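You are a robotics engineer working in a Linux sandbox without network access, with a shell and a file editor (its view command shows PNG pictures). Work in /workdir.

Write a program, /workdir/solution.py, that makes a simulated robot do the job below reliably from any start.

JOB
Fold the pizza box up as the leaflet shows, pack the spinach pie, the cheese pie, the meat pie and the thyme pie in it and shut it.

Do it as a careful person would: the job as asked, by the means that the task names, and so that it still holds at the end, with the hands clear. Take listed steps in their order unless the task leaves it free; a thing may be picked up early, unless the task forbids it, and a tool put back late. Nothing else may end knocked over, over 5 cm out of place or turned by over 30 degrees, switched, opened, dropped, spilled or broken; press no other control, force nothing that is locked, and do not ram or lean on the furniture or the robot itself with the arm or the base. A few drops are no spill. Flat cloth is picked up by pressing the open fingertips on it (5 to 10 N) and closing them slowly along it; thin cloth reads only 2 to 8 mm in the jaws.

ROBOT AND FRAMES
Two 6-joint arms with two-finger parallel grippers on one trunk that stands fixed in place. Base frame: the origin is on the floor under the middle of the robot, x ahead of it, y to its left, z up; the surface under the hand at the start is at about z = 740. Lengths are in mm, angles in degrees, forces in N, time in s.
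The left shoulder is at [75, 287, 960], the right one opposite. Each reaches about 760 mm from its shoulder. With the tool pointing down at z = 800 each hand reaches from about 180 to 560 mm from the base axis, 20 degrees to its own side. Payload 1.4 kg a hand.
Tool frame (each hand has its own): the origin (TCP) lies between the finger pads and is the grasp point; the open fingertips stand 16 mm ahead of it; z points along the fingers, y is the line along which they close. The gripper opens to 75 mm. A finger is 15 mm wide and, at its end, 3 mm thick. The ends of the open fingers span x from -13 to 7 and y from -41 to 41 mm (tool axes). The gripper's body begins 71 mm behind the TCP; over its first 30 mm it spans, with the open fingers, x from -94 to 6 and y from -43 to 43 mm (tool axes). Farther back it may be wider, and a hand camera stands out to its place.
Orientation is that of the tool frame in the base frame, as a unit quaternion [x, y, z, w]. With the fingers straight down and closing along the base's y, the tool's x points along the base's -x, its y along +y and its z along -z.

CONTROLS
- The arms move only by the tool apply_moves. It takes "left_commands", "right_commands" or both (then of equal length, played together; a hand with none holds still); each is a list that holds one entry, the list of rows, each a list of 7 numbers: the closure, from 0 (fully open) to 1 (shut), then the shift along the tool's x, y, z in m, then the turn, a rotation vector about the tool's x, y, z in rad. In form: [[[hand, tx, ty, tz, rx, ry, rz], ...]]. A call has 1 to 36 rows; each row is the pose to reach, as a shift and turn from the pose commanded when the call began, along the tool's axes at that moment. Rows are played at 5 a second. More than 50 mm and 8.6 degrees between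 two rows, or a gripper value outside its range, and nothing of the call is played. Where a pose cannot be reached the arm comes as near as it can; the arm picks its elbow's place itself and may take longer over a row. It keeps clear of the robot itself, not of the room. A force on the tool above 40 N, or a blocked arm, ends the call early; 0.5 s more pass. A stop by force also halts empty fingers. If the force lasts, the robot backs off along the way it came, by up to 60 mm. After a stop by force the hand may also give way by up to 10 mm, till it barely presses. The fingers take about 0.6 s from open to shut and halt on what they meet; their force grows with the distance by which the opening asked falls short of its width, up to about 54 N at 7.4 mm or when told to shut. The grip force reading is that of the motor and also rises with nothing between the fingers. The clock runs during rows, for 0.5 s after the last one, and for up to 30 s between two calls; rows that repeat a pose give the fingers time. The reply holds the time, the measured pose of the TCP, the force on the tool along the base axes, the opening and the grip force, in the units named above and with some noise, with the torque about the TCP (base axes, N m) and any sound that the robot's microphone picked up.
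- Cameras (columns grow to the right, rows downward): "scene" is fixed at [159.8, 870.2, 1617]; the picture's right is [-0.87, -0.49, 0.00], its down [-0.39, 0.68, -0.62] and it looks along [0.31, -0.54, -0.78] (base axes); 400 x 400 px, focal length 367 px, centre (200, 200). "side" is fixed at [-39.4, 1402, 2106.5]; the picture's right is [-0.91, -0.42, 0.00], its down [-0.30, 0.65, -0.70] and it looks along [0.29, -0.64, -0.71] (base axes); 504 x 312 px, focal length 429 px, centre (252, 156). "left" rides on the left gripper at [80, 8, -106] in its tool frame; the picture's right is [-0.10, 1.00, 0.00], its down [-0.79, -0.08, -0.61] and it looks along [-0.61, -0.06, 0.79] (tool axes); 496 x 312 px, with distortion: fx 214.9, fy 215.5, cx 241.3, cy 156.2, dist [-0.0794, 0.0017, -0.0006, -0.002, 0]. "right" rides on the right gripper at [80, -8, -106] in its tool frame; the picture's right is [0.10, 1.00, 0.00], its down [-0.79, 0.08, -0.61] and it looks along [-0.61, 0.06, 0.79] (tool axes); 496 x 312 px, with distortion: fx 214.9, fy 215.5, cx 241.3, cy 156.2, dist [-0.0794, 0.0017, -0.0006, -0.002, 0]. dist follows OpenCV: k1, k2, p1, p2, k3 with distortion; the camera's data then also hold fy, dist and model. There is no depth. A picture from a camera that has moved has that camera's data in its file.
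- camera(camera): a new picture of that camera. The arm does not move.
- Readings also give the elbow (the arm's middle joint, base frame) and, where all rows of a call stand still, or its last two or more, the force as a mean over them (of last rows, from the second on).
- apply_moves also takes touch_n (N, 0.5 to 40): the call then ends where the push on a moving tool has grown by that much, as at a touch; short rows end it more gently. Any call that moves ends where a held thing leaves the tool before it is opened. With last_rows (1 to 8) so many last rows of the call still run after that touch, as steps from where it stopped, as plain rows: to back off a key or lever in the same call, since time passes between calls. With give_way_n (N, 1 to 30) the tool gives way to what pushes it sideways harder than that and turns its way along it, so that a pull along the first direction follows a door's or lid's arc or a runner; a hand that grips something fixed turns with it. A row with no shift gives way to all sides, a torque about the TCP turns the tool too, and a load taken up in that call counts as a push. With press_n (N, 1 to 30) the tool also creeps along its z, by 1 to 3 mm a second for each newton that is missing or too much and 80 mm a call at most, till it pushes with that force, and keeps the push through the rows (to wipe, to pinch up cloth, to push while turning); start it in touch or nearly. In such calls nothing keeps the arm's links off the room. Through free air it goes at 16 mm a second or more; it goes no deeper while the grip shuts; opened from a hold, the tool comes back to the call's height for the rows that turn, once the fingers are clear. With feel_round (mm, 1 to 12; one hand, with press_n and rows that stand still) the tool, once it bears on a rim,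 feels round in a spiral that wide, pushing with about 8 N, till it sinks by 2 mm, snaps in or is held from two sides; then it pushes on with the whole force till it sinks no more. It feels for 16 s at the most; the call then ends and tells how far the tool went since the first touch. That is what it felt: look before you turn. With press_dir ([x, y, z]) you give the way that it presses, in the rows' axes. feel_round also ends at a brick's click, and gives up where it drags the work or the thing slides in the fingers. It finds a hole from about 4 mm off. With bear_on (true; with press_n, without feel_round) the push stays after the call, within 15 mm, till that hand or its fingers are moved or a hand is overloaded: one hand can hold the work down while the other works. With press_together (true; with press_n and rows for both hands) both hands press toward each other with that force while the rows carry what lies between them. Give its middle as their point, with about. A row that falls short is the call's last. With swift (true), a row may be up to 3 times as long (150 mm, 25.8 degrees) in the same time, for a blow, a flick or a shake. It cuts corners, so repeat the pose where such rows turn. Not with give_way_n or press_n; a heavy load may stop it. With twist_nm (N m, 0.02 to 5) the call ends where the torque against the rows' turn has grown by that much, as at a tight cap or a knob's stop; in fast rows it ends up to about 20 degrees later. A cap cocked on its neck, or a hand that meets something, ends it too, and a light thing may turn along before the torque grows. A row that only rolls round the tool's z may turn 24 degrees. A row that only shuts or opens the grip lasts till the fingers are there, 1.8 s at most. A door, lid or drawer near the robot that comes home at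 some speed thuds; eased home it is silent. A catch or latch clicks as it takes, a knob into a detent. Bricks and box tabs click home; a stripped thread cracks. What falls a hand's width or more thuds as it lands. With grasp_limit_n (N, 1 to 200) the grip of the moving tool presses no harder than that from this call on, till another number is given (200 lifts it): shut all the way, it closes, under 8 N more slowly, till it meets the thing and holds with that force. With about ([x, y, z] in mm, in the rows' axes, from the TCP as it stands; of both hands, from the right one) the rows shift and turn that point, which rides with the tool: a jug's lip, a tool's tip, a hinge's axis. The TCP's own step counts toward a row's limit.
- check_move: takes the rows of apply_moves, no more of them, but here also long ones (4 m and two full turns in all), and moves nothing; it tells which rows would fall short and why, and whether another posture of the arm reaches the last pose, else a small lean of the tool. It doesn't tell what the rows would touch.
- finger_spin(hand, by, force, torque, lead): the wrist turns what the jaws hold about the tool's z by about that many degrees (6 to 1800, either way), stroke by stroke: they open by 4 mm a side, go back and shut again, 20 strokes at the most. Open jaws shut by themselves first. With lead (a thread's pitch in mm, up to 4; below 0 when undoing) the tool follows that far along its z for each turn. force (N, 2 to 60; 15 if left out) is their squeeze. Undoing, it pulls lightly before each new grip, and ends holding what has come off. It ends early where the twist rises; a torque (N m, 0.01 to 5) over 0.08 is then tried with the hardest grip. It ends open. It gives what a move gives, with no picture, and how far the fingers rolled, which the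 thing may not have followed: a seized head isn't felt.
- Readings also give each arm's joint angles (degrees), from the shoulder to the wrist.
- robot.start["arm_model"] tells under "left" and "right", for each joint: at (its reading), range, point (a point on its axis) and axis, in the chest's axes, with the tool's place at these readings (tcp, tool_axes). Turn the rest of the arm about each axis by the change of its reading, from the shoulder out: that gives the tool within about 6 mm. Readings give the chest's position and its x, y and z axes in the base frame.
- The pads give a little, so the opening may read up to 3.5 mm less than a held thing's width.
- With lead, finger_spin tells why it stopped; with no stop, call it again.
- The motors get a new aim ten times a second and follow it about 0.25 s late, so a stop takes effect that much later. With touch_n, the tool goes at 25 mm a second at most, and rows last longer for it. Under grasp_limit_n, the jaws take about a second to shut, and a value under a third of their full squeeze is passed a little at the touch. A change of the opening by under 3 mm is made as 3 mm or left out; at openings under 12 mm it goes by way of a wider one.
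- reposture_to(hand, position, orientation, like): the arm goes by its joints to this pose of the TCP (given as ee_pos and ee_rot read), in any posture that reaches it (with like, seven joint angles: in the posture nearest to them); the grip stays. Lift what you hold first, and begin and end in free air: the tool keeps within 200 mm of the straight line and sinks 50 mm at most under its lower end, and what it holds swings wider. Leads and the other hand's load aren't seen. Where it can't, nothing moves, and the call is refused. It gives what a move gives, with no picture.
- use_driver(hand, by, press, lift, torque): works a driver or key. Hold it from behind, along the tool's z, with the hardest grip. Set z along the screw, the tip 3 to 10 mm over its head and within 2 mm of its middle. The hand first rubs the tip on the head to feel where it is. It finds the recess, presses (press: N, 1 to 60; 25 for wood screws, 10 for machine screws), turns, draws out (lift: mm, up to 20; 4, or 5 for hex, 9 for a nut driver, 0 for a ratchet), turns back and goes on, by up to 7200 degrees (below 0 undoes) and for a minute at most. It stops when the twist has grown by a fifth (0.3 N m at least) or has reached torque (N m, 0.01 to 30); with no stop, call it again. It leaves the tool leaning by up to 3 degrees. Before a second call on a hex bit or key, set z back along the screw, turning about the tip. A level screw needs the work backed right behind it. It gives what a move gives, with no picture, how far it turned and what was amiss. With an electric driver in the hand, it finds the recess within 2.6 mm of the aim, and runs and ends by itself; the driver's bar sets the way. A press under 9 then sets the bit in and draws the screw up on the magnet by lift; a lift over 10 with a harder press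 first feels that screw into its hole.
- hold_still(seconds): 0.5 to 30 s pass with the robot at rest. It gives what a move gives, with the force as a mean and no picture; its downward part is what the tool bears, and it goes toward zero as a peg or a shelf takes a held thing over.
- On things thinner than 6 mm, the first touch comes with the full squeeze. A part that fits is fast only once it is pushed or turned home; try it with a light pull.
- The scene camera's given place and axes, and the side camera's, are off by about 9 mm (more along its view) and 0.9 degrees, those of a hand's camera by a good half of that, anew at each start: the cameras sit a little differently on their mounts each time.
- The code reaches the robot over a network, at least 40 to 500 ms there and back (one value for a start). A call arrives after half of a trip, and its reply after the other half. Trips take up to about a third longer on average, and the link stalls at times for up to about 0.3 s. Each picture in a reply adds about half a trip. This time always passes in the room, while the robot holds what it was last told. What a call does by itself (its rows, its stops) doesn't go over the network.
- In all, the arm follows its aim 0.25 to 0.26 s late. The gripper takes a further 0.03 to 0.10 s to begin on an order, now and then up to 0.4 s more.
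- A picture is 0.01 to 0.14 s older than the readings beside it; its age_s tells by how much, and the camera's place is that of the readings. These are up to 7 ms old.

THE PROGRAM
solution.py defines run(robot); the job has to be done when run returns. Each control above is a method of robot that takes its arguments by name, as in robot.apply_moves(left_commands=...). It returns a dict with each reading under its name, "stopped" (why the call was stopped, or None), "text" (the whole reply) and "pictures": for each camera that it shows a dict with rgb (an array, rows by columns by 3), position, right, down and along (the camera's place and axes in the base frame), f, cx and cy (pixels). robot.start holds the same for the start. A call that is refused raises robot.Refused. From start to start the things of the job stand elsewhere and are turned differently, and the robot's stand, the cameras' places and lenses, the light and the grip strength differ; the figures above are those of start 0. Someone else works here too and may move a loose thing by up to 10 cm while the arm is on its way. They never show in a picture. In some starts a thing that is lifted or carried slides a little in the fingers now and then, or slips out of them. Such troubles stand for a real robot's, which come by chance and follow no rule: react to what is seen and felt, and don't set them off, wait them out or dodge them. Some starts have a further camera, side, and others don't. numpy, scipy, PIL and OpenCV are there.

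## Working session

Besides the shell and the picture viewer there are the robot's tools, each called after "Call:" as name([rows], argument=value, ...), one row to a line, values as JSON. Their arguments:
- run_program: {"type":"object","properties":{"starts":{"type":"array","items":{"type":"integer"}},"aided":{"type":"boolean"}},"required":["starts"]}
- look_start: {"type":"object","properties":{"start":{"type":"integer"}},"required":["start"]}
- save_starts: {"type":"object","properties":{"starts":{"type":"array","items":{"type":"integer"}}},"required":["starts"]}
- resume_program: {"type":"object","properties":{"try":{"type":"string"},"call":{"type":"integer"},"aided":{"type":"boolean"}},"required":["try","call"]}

Start 0 reads:
time: 0.0
left_ee_pos: [253.9, 98.3, 1014.6]
left_ee_rot: [0.002, 1.0, -0.003, -0.001]
left_wrist_force: [0.2, 0.4, 0.0]
left_wrist_torque: [0.04, 0.01, 0.01]
left_opening: 75.0
left_grip_force: 0.1
left_joint angles: [40.2, 9.1, 0.0, 86.9, 83.9, 89.7, 39.9]
left_elbow: [106.9, 260.1, 1221.0]
right_ee_pos: [335.0, -514.8, 951.6]
right_ee_rot: [0.0, 1.0, -0.008, 0.001]
right_wrist_force: [-0.2, 0.4, -0.2]
right_wrist_torque: [0.0, -0.02, 0.02]
right_opening: 75.0
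right_grip_force: 0.0
right_joint angles: [-33.7, 24.6, 0.0, 81.0, 73.8, 90.7, -33.6]
right_elbow: [168.0, -372.0, 1200.2]
chest position: [-0.0, -0.1, 959.9]
chest axes: [[1.0, 0.0, 0.0], [0.0, 1.0, 0.0], [0.0, 0.0, 1.0]]
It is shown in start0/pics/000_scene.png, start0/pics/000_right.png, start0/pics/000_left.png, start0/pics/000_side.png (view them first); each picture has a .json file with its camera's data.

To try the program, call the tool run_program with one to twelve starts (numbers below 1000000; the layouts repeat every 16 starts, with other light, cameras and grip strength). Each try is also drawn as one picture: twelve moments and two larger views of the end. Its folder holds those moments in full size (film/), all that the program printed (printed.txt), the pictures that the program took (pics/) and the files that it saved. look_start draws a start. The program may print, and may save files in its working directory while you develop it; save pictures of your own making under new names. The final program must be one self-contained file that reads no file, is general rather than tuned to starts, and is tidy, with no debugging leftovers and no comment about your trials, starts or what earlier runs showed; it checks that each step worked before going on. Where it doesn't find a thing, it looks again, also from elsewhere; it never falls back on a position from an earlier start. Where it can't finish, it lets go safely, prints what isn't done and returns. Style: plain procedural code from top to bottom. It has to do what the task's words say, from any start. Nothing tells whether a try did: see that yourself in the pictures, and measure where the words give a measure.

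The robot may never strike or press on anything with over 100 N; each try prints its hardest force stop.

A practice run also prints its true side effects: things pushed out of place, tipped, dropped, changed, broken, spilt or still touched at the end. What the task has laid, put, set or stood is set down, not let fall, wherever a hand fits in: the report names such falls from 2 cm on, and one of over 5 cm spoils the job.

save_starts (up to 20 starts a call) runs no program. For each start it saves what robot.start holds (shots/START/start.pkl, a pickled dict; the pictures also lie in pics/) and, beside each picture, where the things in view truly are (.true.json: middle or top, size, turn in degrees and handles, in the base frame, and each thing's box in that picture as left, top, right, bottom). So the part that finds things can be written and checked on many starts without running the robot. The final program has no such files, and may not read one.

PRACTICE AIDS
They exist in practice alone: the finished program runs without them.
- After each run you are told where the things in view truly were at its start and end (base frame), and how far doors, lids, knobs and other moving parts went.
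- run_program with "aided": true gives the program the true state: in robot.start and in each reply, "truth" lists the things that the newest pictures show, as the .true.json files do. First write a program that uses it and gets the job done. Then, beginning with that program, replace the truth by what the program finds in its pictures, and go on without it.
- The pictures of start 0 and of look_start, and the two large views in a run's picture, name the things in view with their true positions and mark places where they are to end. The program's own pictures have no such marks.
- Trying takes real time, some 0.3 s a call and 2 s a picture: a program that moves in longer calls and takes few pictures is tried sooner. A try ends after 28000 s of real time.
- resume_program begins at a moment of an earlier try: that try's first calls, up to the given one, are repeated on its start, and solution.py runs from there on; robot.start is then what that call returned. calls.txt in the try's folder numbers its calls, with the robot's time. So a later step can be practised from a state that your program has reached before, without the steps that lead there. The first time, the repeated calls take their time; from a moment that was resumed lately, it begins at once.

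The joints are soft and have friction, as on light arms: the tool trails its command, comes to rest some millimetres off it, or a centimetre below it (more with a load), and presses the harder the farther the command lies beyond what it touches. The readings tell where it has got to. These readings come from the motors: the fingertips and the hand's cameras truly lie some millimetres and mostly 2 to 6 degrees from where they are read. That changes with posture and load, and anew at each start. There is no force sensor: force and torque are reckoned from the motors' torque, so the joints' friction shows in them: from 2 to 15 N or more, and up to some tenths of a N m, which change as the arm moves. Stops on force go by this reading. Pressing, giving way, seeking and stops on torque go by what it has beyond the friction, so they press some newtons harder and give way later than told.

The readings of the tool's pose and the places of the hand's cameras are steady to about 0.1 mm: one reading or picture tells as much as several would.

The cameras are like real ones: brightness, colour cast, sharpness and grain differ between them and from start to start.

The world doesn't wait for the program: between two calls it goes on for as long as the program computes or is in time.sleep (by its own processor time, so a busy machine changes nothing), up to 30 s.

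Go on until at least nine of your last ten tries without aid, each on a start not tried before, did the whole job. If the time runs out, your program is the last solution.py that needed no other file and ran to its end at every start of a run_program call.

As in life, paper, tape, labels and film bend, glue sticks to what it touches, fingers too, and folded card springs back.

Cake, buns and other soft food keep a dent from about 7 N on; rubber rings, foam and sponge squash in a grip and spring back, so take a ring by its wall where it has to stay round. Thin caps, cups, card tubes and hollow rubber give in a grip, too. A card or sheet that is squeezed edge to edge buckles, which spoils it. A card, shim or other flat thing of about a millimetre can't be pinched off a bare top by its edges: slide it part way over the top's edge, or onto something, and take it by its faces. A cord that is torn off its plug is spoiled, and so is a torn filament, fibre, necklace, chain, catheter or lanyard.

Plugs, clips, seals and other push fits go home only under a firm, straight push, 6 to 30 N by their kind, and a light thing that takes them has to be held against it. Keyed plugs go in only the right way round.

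```bash
cd /workdir; ls -laR . | head -100; nproc; free -g; python3 -c "import numpy, scipy, cv2, PIL; print(numpy.__version__, scipy.__version__, cv2.__version__, PIL.__version__)"; python3 --version; pip list 2>/dev/null
```

```text
.:
total 16
drwxr-xr-x  4 agent agent 4096 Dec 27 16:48 .
drwxr-xr-x 22 root  root  4096 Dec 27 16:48 ..
drwxr-xr-x  2 agent agent 4096 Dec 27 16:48 pics
drwxr-xr-x  3 agent agent 4096 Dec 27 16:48 start0

./pics:
total 8
drwxr-xr-x 2 agent agent 4096 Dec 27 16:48 .
drwxr-xr-x 4 agent agent 4096 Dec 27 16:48 ..

./start0:
total 12
drwxr-xr-x 3 agent agent 4096 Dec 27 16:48 .
drwxr-xr-x 4 agent agent 4096 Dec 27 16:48 ..
drwxr-xr-x 2 agent agent 4096 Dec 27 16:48 pics

./start0/pics:
total 1056
drwxr-xr-x 2 agent agent   4096 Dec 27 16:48 .
drwxr-xr-x 3 agent agent   4096 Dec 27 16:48 ..
-rw-r--r-- 1 agent agent    277 Jan  1  1970 000_left.json
-rw-r--r-- 1 agent agent 260588 Jan  1  1970 000_left.png
-rw-r--r-- 1 agent agent    276 Jan  1  1970 000_right.json
-rw-r--r-- 1 agent agent 218689 Jan  1  1970 000_right.png
-rw-r--r-- 1 agent agent    196 Jan  1  1970 000_scene.json
-rw-r--r-- 1 agent agent 284677 Jan  1  1970 000_scene.png
-rw-r--r-- 1 agent agent    197 Jan  1  1970 000_side.json
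-rw-r--r-- 1 agent agent 283769 Jan  1  1970 000_side.png
2
               total        used        free      shared  buff/cache   available
Mem:               3           0           3           0           0           3
Swap:              0           0           0
2.3.5 1.16.1 4.12.0 12.3.0
Python 3.13.15
```

View /workdir/start0/pics/000_scene.png

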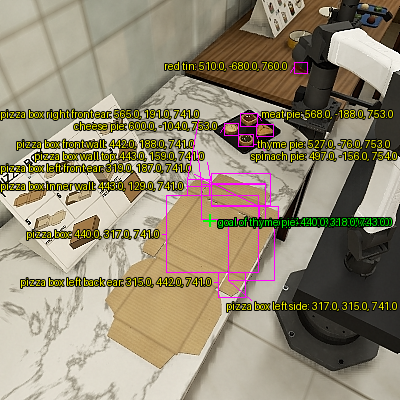

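View /workdir/start0/pics/000_right.png

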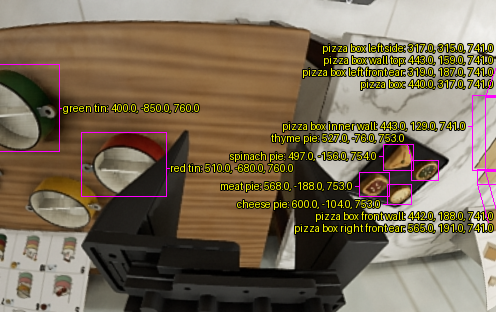

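View /workdir/start0/pics/000_left.png

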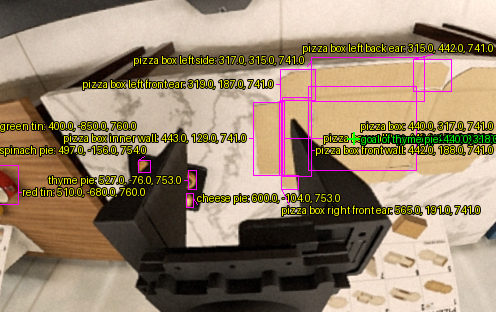

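View /workdir/start0/pics/000_side.png

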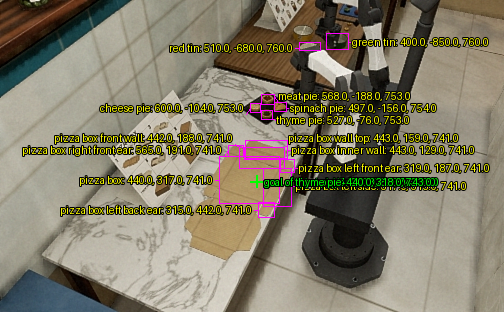

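Call:
save_starts(starts=[0,1,2,3,4,5,6,7,8,9,10,11,12,13,14,15])

```text
shots/0: start.pkl, pics/000_scene.true.json, pics/000_right.true.json, pics/000_left.true.json, pics/000_side.true.json
shots/1: start.pkl, pics/000_scene.true.json, pics/000_right.true.json, pics/000_left.true.json, pics/000_side.true.json
shots/2: start.pkl, pics/000_scene.true.json, pics/000_right.true.json, pics/000_left.true.json, pics/000_side.true.json
shots/3: start.pkl, pics/000_scene.true.json, pics/000_right.true.json, pics/000_left.true.json, pics/000_side.true.json
shots/4: start.pkl, pics/000_scene.true.json, pics/000_right.true.json, pics/000_left.true.json, pics/000_side.true.json
shots/5: start.pkl, pics/000_scene.true.json, pics/000_right.true.json, pics/000_left.true.json, pics/000_side.true.json
shots/6: start.pkl, pics/000_scene.true.json, pics/000_right.true.json, pics/000_left.true.json, pics/000_side.true.json
shots/7: start.pkl, pics/000_scene.true.json, pics/000_right.true.json, pics/000_left.true.json, pics/000_side.true.json
shots/8: start.pkl, pics/000_scene.true.json, pics/000_right.true.json, pics/000_left.true.json, pics/000_side.true.json
shots/9: start.pkl, pics/000_scene.true.json, pics/000_right.true.json, pics/000_left.true.json, pics/000_side.true.json
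shots/10: start.pkl, pics/000_scene.true.json, pics/000_right.true.json, pics/000_left.true.json, pics/000_side.true.json
shots/11: start.pkl, pics/000_scene.true.json, pics/000_right.true.json, pics/000_left.true.json, pics/000_side.true.json
shots/12: start.pkl, pics/000_scene.true.json, pics/000_right.true.json, pics/000_left.true.json, pics/000_side.true.json
shots/13: start.pkl, pics/000_scene.true.json, pics/000_right.true.json, pics/000_left.true.json, pics/000_side.true.json
shots/14: start.pkl, pics/000_scene.true.json, pics/000_right.true.json, pics/000_left.true.json, pics/000_side.true.json
shots/15: start.pkl, pics/000_scene.true.json, pics/000_right.true.json, pics/000_left.true.json, pics/000_side.true.json
```

```bash
cd /workdir; cat start0/pics/*.json
```

```text
{"position": [175.0, 106.7, 1121.6], "right": [0.1014, 0.9948, -0.0047], "down": [0.7884, -0.0775, 0.6103], "along": [0.6068, -0.0656, -0.7922], "f": 214.9, "cx": 241.3, "cy": 156.2, "fy": 215.5, "dist": [-0.0794, 0.0017, -0.0006, -0.002, 0], "model": "radial", "age_s": 0.042}{"position": [254.3, -521.0, 1058.4], "right": [-0.0971, 0.9952, -0.0143], "down": [0.7868, 0.0855, 0.6113], "along": [0.6095, 0.048, -0.7913], "f": 214.9, "cx": 241.3, "cy": 156.2, "fy": 215.5, "dist": [-0.0794, 0.0017, -0.0006, -0.002, 0], "model": "radial", "age_s": 0.032}{"position": [159.8, 870.2, 1617.0], "right": [-0.8701, -0.4928, 0.0], "down": [-0.3858, 0.6812, -0.6222], "along": [0.3067, -0.5414, -0.7828], "f": 366.6, "cx": 200.0, "cy": 200.0, "age_s": 0.09}{"position": [-39.4, 1402.0, 2106.5], "right": [-0.9089, -0.4169, 0.0], "down": [-0.2981, 0.6499, -0.6991], "along": [0.2915, -0.6355, -0.715], "f": 428.6, "cx": 252.0, "cy": 156.0, "age_s": 0.077}
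```

```bash
cd /workdir; ls -R shots/0; cat shots/0/pics/000_scene.true.json; echo; cat shots/0/pics/000_side.true.json; echo; cat shots/0/pics/000_left.true.json; python3 -c "
import pickle
s=pickle.load(open('shots/0/start.pkl','rb'))
for k,v in s.items():
    if k=='pictures':
        for c,p in v.items(): print(c,{a:(b if a!='rgb' else b.shape) for a,b in p.items()})
    else: print(k,':',v)
"
```

```text
shots/0:
pics
start.pkl

shots/0/pics:
000_left.json
000_left.png
000_left.true.json
000_right.json
000_right.png
000_right.true.json
000_scene.json
000_scene.png
000_scene.true.json
000_side.json
000_side.png
000_side.true.json
{"time_s": 0.0, "things": [{"name": "pizza box", "centre": [440.0, 317.0, 741.0], "size": [193.0, 203.0, 3.0], "yaw": 1.0, "tilt": 0, "foot_top_z": [740.0, 743.0], "box": [166, 195, 258, 272]}, {"name": "spinach pie", "centre": [497.0, -156.0, 754.0], "size": [67.0, 58.0, 20.0], "yaw": -17.0, "tilt": 0, "foot_top_z": [744.0, 763.0], "box": [256, 124, 273, 136]}, {"name": "pizza box inside", "top": [440.0, 318.0, 743.0], "size": [166.0, 166.0], "yaw": 1.0}, {"name": "cheese pie", "centre": [600.0, -104.0, 753.0], "size": [52.0, 52.0, 18.0], "yaw": 155.0, "tilt": 0, "foot_top_z": [744.0, 761.0], "box": [224, 123, 238, 135]}, {"name": "meat pie", "centre": [568.0, -188.0, 753.0], "size": [52.0, 52.0, 18.0], "yaw": -26.0, "tilt": 0, "foot_top_z": [744.0, 762.0], "box": [240, 113, 257, 126]}, {"name": "thyme pie", "centre": [527.0, -76.0, 753.0], "size": [52.0, 52.0, 18.0], "yaw": -13.0, "tilt": 0, "foot_top_z": [744.0, 761.0], "box": [238, 134, 253, 146]}, {"name": "pizza box left front ear", "centre": [319.0, 187.0, 741.0], "handles": [[330.0, 165.0, 741.0]], "moves": "turns", "axis": [-1.0, -0.02, 0.0], "pivot": [318.0, 216.0, 741.0], "now":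 -0.0, "shut_open": [90.0, 0.0], "box": [259, 206, 278, 226]}, {"name": "red tin", "centre": [510.0, -680.0, 760.0], "size": [169.0, 121.0, 40.0], "yaw": -96.0, "tilt": 0, "foot_top_z": [740.0, 780.0], "box": [294, 62, 307, 73]}, {"name": "pizza box inner wall", "centre": [443.0, 129.0, 741.0], "handles": [[443.0, 111.0, 741.0]], "moves": "turns", "axis": [-1.0, -0.02, 0.0], "pivot": [443.0, 155.0, 741.0], "now": 0.0, "shut_open": [90.0, 0.0], "box": [211, 173, 270, 205]}, {"name": "pizza box wall top", "centre": [443.0, 159.0, 741.0], "moves": "turns", "axis": [-1.0, -0.02, 0.0], "pivot": [443.0, 162.0, 741.0], "now": -0.0, "shut_open": [90.0, 0.0], "box": [211, 183, 265, 206]}, {"name": "pizza box front wall", "centre": [442.0, 188.0, 741.0], "moves": "turns", "axis": [-1.0, -0.02, 0.0], "pivot": [442.0, 215.0, 741.0], "now": -0.0, "shut_open": [90.0, 0.0], "box": [201, 184, 265, 219]}, {"name": "pizza box left side", "centre": [317.0, 315.0, 741.0], "moves": "turns", "axis": [-0.02, 1.0, 0.0], "pivot": [344.0, 315.0, 741.0], "now": 0.0, "shut_open": [90.0, 0.0], "box": [228, 220, 274, 280]}, {"name": "green tin", "centre": [400.0, -850.0, 760.0], "size": [169.0, 121.0, 40.0], "yaw": -87.0, "tilt": 0, "foot_top_z": [740.0, 780.0]}, {"name": "pizza box right front ear", "centre": [565.0, 191.0, 741.0], "handles": [[561.0, 169.0, 741.0]], "moves": "turns", "axis": [-1.0, -0.02, 0.0], "pivot": [565.0, 221.0, 741.0], "now": -0.0, "shut_open": [90.0, 0.0], "box": [187, 179, 209, 195]}, {"name": "pizza box left back ear", "centre": [315.0, 442.0, 741.0], "handles": [[325.0, 465.0, 741.0]], "moves": "turns", "axis": [1.0, 0.02, 0.0], "pivot": [315.0, 413.0, 741.0], "now": 0.0, "shut_open": [90.0, 0.0], "box": [218, 272, 245, 297]}]}
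{"time_s": 0.0, "things": [{"name": "pizza box", "centre": [440.0, 317.0, 741.0], "size": [193.0, 203.0, 3.0], "yaw": 1.0, "tilt": 0, "foot_top_z": [740.0, 743.0], "box": [219, 156, 279, 203]}, {"name": "spinach pie", "centre": [497.0, -156.0, 754.0], "size": [67.0, 58.0, 20.0], "yaw": -17.0, "tilt": 0, "foot_top_z": [744.0, 763.0], "box": [274, 102, 286, 111]}, {"name": "pizza box inside", "top": [440.0, 318.0, 743.0], "size": [166.0, 166.0], "yaw": 1.0}, {"name": "cheese pie", "centre": [600.0, -104.0, 753.0], "size": [52.0, 52.0, 18.0], "yaw": 155.0, "tilt": 0, "foot_top_z": [744.0, 761.0], "box": [250, 103, 260, 112]}, {"name": "meat pie", "centre": [568.0, -188.0, 753.0], "size": [52.0, 52.0, 18.0], "yaw": -26.0, "tilt": 0, "foot_top_z": [744.0, 762.0], "box": [261, 94, 274, 104]}, {"name": "thyme pie", "centre": [527.0, -76.0, 753.0], "size": [52.0, 52.0, 18.0], "yaw": -13.0, "tilt": 0, "foot_top_z": [744.0, 761.0], "box": [261, 110, 272, 119]}, {"name": "pizza box left front ear", "centre": [319.0, 187.0, 741.0], "handles": [[330.0, 165.0, 741.0]], "moves": "turns", "axis": [-1.0, -0.02, 0.0], "pivot": [318.0, 216.0, 741.0], "now": -0.0, "shut_open": [90.0, 0.0], "box": [280, 159, 294, 172]}, {"name": "red tin", "centre": [510.0, -680.0, 760.0], "size": [169.0, 121.0, 40.0], "yaw": -96.0, "tilt": 0, "foot_top_z": [740.0, 780.0], "box": [299, 42, 320, 50]}, {"name": "pizza box inner wall", "centre": [443.0, 129.0, 741.0], "handles": [[443.0, 111.0, 741.0]], "moves": "turns", "axis": [-1.0, -0.02, 0.0], "pivot": [443.0, 155.0, 741.0], "now": 0.0, "shut_open": [90.0, 0.0], "box": [245, 140, 287, 158]}, {"name": "pizza box wall top", "centre": [443.0, 159.0, 741.0], "moves": "turns", "axis": [-1.0, -0.02, 0.0], "pivot": [443.0, 162.0, 741.0], "now": -0.0, "shut_open":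 [90.0, 0.0], "box": [244, 147, 284, 159]}, {"name": "pizza box front wall", "centre": [442.0, 188.0, 741.0], "moves": "turns", "axis": [-1.0, -0.02, 0.0], "pivot": [442.0, 215.0, 741.0], "now": -0.0, "shut_open": [90.0, 0.0], "box": [239, 147, 284, 168]}, {"name": "pizza box left side", "centre": [317.0, 315.0, 741.0], "moves": "turns", "axis": [-0.02, 1.0, 0.0], "pivot": [344.0, 315.0, 741.0], "now": 0.0, "shut_open": [90.0, 0.0], "box": [263, 168, 291, 206]}, {"name": "green tin", "centre": [400.0, -850.0, 760.0], "size": [169.0, 121.0, 40.0], "yaw": -87.0, "tilt": 0, "foot_top_z": [740.0, 780.0], "box": [326, 33, 348, 49]}, {"name": "pizza box right front ear", "centre": [565.0, 191.0, 741.0], "handles": [[561.0, 169.0, 741.0]], "moves": "turns", "axis": [-1.0, -0.02, 0.0], "pivot": [565.0, 221.0, 741.0], "now": -0.0, "shut_open": [90.0, 0.0], "box": [228, 145, 243, 156]}, {"name": "pizza box left back ear", "centre": [315.0, 442.0, 741.0], "handles": [[325.0, 465.0, 741.0]], "moves": "turns", "axis": [1.0, 0.02, 0.0], "pivot": [315.0, 413.0, 741.0], "now": 0.0, "shut_open": [90.0, 0.0], "box": [258, 202, 274, 217]}]}
{"time_s": 0.0, "things": [{"name": "pizza box", "centre": [440.0, 317.0, 741.0], "size": [193.0, 203.0, 3.0], "yaw": 1.0, "tilt": 0, "foot_top_z": [740.0, 743.0], "box": [308, 86, 416, 170]}, {"name": "spinach pie", "centre": [497.0, -156.0, 754.0], "size": [67.0, 58.0, 20.0], "yaw": -17.0, "tilt": 0, "foot_top_z": [744.0, 763.0], "box": [138, 160, 150, 172]}, {"name": "pizza box inside", "top": [440.0, 318.0, 743.0], "size": [166.0, 166.0], "yaw": 1.0}, {"name": "cheese pie", "centre": [600.0, -104.0, 753.0], "size": [52.0, 52.0, 18.0], "yaw": 155.0, "tilt": 0, "foot_top_z": [744.0, 761.0], "box": [186, 193, 193, 207]}, {"name": "meat pie", "centre":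 [568.0, -188.0, 753.0], "size": [52.0, 52.0, 18.0], "yaw": -26.0, "tilt": 0, "foot_top_z": [744.0, 762.0]}, {"name": "thyme pie", "centre": [527.0, -76.0, 753.0], "size": [52.0, 52.0, 18.0], "yaw": -13.0, "tilt": 0, "foot_top_z": [744.0, 761.0], "box": [188, 170, 196, 189]}, {"name": "pizza box left front ear", "centre": [319.0, 187.0, 741.0], "handles": [[330.0, 165.0, 741.0]], "moves": "turns", "axis": [-1.0, -0.02, 0.0], "pivot": [318.0, 216.0, 741.0], "now": -0.0, "shut_open": [90.0, 0.0], "box": [280, 69, 315, 100]}, {"name": "red tin", "centre": [510.0, -680.0, 760.0], "size": [169.0, 121.0, 40.0], "yaw": -96.0, "tilt": 0, "foot_top_z": [740.0, 780.0], "box": [-29, 165, 18, 204]}, {"name": "pizza box inner wall", "centre": [443.0, 129.0, 741.0], "handles": [[443.0, 111.0, 741.0]], "moves": "turns", "axis": [-1.0, -0.02, 0.0], "pivot": [443.0, 155.0, 741.0], "now": 0.0, "shut_open": [90.0, 0.0], "box": [253, 102, 281, 175]}, {"name": "pizza box wall top", "centre": [443.0, 159.0, 741.0], "moves": "turns", "axis": [-1.0, -0.02, 0.0], "pivot": [443.0, 162.0, 741.0], "now": -0.0, "shut_open": [90.0, 0.0], "box": [279, 101, 284, 175]}, {"name": "pizza box front wall", "centre": [442.0, 188.0, 741.0], "moves": "turns", "axis": [-1.0, -0.02, 0.0], "pivot": [442.0, 215.0, 741.0], "now": -0.0, "shut_open": [90.0, 0.0], "box": [282, 97, 311, 176]}, {"name": "pizza box left side", "centre": [317.0, 315.0, 741.0], "moves": "turns", "axis": [-0.02, 1.0, 0.0], "pivot": [344.0, 315.0, 741.0], "now": 0.0, "shut_open": [90.0, 0.0], "box": [311, 57, 424, 101]}, {"name": "green tin", "centre": [400.0, -850.0, 760.0], "size": [169.0, 121.0, 40.0], "yaw": -87.0, "tilt": 0, "foot_top_z": [740.0, 780.0], "box": [-71, 140, -38, 179]}, {"name": "pizza box right front ear", "centre": [565.0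, 191.0, 741.0], "handles": [[561.0, 169.0, 741.0]], "moves": "turns", "axis": [-1.0, -0.02, 0.0], "pivot": [565.0, 221.0, 741.0], "now": -0.0, "shut_open": [90.0, 0.0], "box": [281, 175, 298, 189]}, {"name": "pizza box left back ear", "centre": [315.0, 442.0, 741.0], "handles": [[325.0, 465.0, 741.0]], "moves": "turns", "axis": [1.0, 0.02, 0.0], "pivot": [315.0, 413.0, 741.0], "now": 0.0, "shut_open": [90.0, 0.0], "box": [413, 59, 451, 91]}]}stopped : None
text : time: 0.0
left_ee_pos: [253.9, 98.3, 1014.6]
left_ee_rot: [0.002, 1.0, -0.003, -0.001]
left_wrist_force: [0.2, 0.4, 0.0]
left_wrist_torque: [0.04, 0.01, 0.01]
left_opening: 75.0
left_grip_force: 0.1
left_joint angles: [40.2, 9.1, 0.0, 86.9, 83.9, 89.7, 39.9]
left_elbow: [106.9, 260.1, 1221.0]
right_ee_pos: [335.0, -514.8, 951.6]
right_ee_rot: [0.0, 1.0, -0.008, 0.001]
right_wrist_force: [-0.2, 0.4, -0.2]
right_wrist_torque: [0.0, -0.02, 0.02]
right_opening: 75.0
right_grip_force: 0.0
right_joint angles: [-33.7, 24.6, 0.0, 81.0, 73.8, 90.7, -33.6]
right_elbow: [168.0, -372.0, 1200.2]
chest position: [-0.0, -0.1, 959.9]
chest axes: [[1.0, 0.0, 0.0], [0.0, 1.0, 0.0], [0.0, 0.0, 1.0]]
time : 0.0
left_ee_pos : [253.9, 98.3, 1014.6]
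left_ee_rot : [0.002, 1.0, -0.003, -0.001]
left_wrist_force : [0.2, 0.4, 0.0]
left_wrist_torque : [0.04, 0.01, 0.01]
left_opening : 75.0
left_grip_force : 0.1
left_joint angles : [40.2, 9.1, 0.0, 86.9, 83.9, 89.7, 39.9]
left_elbow : [106.9, 260.1, 1221.0]
right_ee_pos : [335.0, -514.8, 951.6]
right_ee_rot : [0.0, 1.0, -0.008, 0.001]
right_wrist_force : [-0.2, 0.4, -0.2]
right_wrist_torque : [0.0, -0.02, 0.02]
right_opening : 75.0
right_grip_force : 0.0
right_joint angles : [-33.7, 24.6, 0.0, 81.0, 73.8, 90.7, -33.6]
right_elbow : [168.0, -372.0, 1200.2]
chest position : [-0.0, -0.1, 959.9]
chest axes : [[1.0, 0.0, 0.0], [0.0, 1.0, 0.0], [0.0, 0.0, 1.0]]
scene {'position': array([ 159.8,  870.2, 1617. ]), 'right': array([-0.8701, -0.4928,  0.    ]), 'down': array([-0.3858,  0.6812, -0.6222]), 'along': array([ 0.3067, -0.5414, -0.7828]), 'f': 366.6, 'cx': 200.0, 'cy': 200.0, 'age_s': 0.09, 'rgb': (400, 400, 3)}
right {'position': array([ 254.3, -521. , 1058.4]), 'right': array([-0.0971,  0.9952, -0.0143]), 'down': array([0.7868, 0.0855, 0.6113]), 'along': array([ 0.6095,  0.048 , -0.7913]), 'f': 214.9, 'cx': 241.3, 'cy': 156.2, 'fy': 215.5, 'dist': array([-0.0794,  0.0017, -0.0006, -0.002 ,  0.    ]), 'model': 'radial', 'age_s': 0.032, 'rgb': (312, 496, 3)}
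left {'position': array([ 175. ,  106.7, 1121.6]), 'right': array([ 0.1014,  0.9948, -0.0047]), 'down': array([ 0.7884, -0.0775,  0.6103]), 'along': array([ 0.6068, -0.0656, -0.7922]), 'f': 214.9, 'cx': 241.3, 'cy': 156.2, 'fy': 215.5, 'dist': array([-0.0794,  0.0017, -0.0006, -0.002 ,  0.    ]), 'model': 'radial', 'age_s': 0.042, 'rgb': (312, 496, 3)}
side {'position': array([ -39.4, 1402. , 2106.5]), 'right': array([-0.9089, -0.4169,  0.    ]), 'down': array([-0.2981,  0.6499, -0.6991]), 'along': array([ 0.2915, -0.6355, -0.715 ]), 'f': 428.6, 'cx': 252.0, 'cy': 156.0, 'age_s': 0.077, 'rgb': (312, 504, 3)}
arm_model : {'left': {'at': [40.16, 9.1, 0.0, 86.87, 83.92, 89.73, 39.94], 'range': [[-148.0, 173.0], [-88.0, 118.0], [0.0, 0.0], [2.0, 175.0], [-88.0, 88.0], [2.0, 178.0], [-118.0, 118.0]], 'point': [[60.0, 300.0, -40.9], [75.3, 287.1, 0.0], [75.3, 287.1, 0.0], [107.2, 260.2, 260.7], [298.2, 99.0, 294.9], [328.5, 73.4, 220.9], [298.2, 98.7, 185.6]], 'axis': [[0.0, 0.0, -1.0], [0.645, 0.7642, 0.0], [0.0, 0.0, 0.0], [0.645, 0.7642, 0.0], [0.645, 0.7642, 0.0], [0.7642, -0.645, 0.0019], [0.0016, 0.0049, 1.0]], 'slides': [False, False, False, False, False, False, False], 'tcp': [254.0, 98.3, 54.6], 'tool_axes': [[-1.0, 0.004, 0.0016], [0.004, 1.0, -0.0049], [-0.0016, -0.0049, -1.0]]}, 'right': {'at': [-33.67, 24.63, 0.0, 80.97, 73.84, 90.65, -33.64], 'range': [[-148.0, 173.0], [-88.0, 118.0], [0.0, 0.0], [2.0, 175.0], [-88.0, 88.0], [2.0, 178.0], [-118.0, 118.0]], 'point': [[60.0, -300.0, -40.9], [76.7, -311.1, 0.0], [76.7, -311.1, 0.0], [168.2, -372.1, 240.0], [378.1, -511.8, 231.9], [411.5, -534.1, 158.3], [378.7, -512.8, 122.6]], 'axis': [[0.0, 0.0, 1.0], [0.5543, 0.8323, 0.0], [0.0, 0.0, 0.0], [0.5543, 0.8323, 0.0], [0.5543, 0.8323, 0.0], [-0.8323, 0.5543, -0.0098],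 [0.0019, -0.0149, -0.9999]], 'slides': [False, False, False, False, False, False, False], 'tcp': [335.0, -514.7, -8.5], 'tool_axes': [[-1.0, 0.0005, -0.0019], [0.0005, 0.9999, -0.0149], [0.0019, -0.0149, -0.9999]]}}
```

```bash
cd /workdir; mkdir -p v; python3 -c "
import pickle,numpy as np,cv2
from PIL import Image
ims=[]
for i in range(16):
    s=pickle.load(open(f'shots/{i}/start.pkl','rb'))
    ims.append(s['pictures']['scene']['rgb'])
    print(i,list(s['pictures']),s['pictures']['scene']['rgb'].shape,s['pictures']['scene']['position'],s['left_ee_pos'],s['right_ee_pos'],s['chest position'])
rows=[np.hstack(ims[r*4:r*4+4]) for r in range(4)]
Image.fromarray(np.vstack(rows)).save('v/all_scene.png')
s=pickle.load(open(f'shots/0/start.pkl','rb'))
for c in s['pictures']:
    Image.fromarray(cv2.resize(s['pictures'][c]['rgb'],None,fx=3,fy=3,interpolation=cv2.INTER_CUBIC)).save(f'v/s0_{c}.png')
"
```

```text
0 ['scene', 'right', 'left', 'side'] (400, 400, 3) [ 159.8  870.2 1617. ] [253.9, 98.3, 1014.6] [335.0, -514.8, 951.6] [-0.0, -0.1, 959.9]
1 ['scene', 'right', 'left', 'side'] (400, 400, 3) [ 362.9 1028.2 1442.9] [346.0, 188.5, 952.0] [282.9, -429.9, 992.7] [0.0, -0.1, 960.1]
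2 ['scene', 'right', 'left', 'side'] (400, 400, 3) [ 176.2 -623.1 1620.3] [308.7, 125.2, 952.6] [244.6, -482.8, 997.9] [-0.0, -0.1, 960.0]
3 ['scene', 'right', 'left', 'side'] (400, 400, 3) [ 228.5  836.9 1474.6] [266.0, 56.8, 987.7] [272.1, -578.7, 951.3] [-0.1, -0.0, 959.9]
4 ['scene', 'right', 'left', 'side'] (400, 400, 3) [ 310.   634.4 1700.8] [267.5, 58.0, 993.6] [362.8, -233.1, 952.2] [-0.1, -0.1, 959.9]
5 ['scene', 'right', 'left', 'side'] (400, 400, 3) [ 687.8  821.4 1381.9] [269.6, 43.7, 978.6] [291.2, -298.1, 1009.9] [0.1, 0.0, 960.1]
6 ['scene', 'right', 'left', 'side'] (400, 400, 3) [-186.1  891.6 1478.7] [299.1, 256.4, 952.3] [264.8, -62.4, 991.3] [-0.0, -0.0, 960.0]
7 ['scene', 'right', 'left', 'side'] (400, 400, 3) [ 121.3  779.8 1512.9] [318.1, 103.6, 952.6] [236.6, -490.4, 1005.4] [0.1, -0.1, 960.0]
8 ['scene', 'right', 'left', 'side'] (400, 400, 3) [  29.7  826.5 1599.9] [346.7, 187.6, 951.5] [261.3, -460.4, 992.4] [-0.0, -0.0, 960.1]
9 ['scene', 'right', 'left', 'side'] (400, 400, 3) [ 349.6  847.5 1529.4] [264.3, 62.9, 985.5] [294.3, -560.9, 953.1] [0.1, 0.0, 960.1]
10 ['scene', 'right', 'left', 'side'] (400, 400, 3) [ -17.4  824.  1428.7] [358.5, 167.9, 951.1] [335.8, -513.8, 951.2] [-0.1, 0.2, 959.9]
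11 ['scene', 'right', 'left', 'side'] (400, 400, 3) [ 132.8 -832.3 1935.9] [356.3, 169.7, 952.2] [324.2, -526.1, 952.3] [0.1, -0.0, 960.0]
12 ['scene', 'right', 'left', 'side'] (400, 400, 3) [ 128.8 -960.8 1641.6] [325.4, 76.6, 952.2] [292.4, -161.3, 1011.3] [-0.0, -0.2, 959.9]
13 ['scene', 'right', 'left', 'side'] (400, 400, 3) [-382.4  790.8 1678.8] [269.1, 47.5, 952.0] [221.3, -503.8, 1014.0] [0.2, -0.1, 959.9]
14 ['scene', 'right', 'left', 'side'] (400, 400, 3) [ 594.6  749.5 1441.2] [271.7, 31.3, 953.0] [289.7, -267.8, 985.7] [0.1, -0.0, 960.0]
15 ['scene', 'right', 'left', 'side'] (400, 400, 3) [ 351.6  909.7 1620.3] [318.5, 233.6, 984.5] [289.2, -425.2, 984.3] [0.1, 0.1, 959.9]
```

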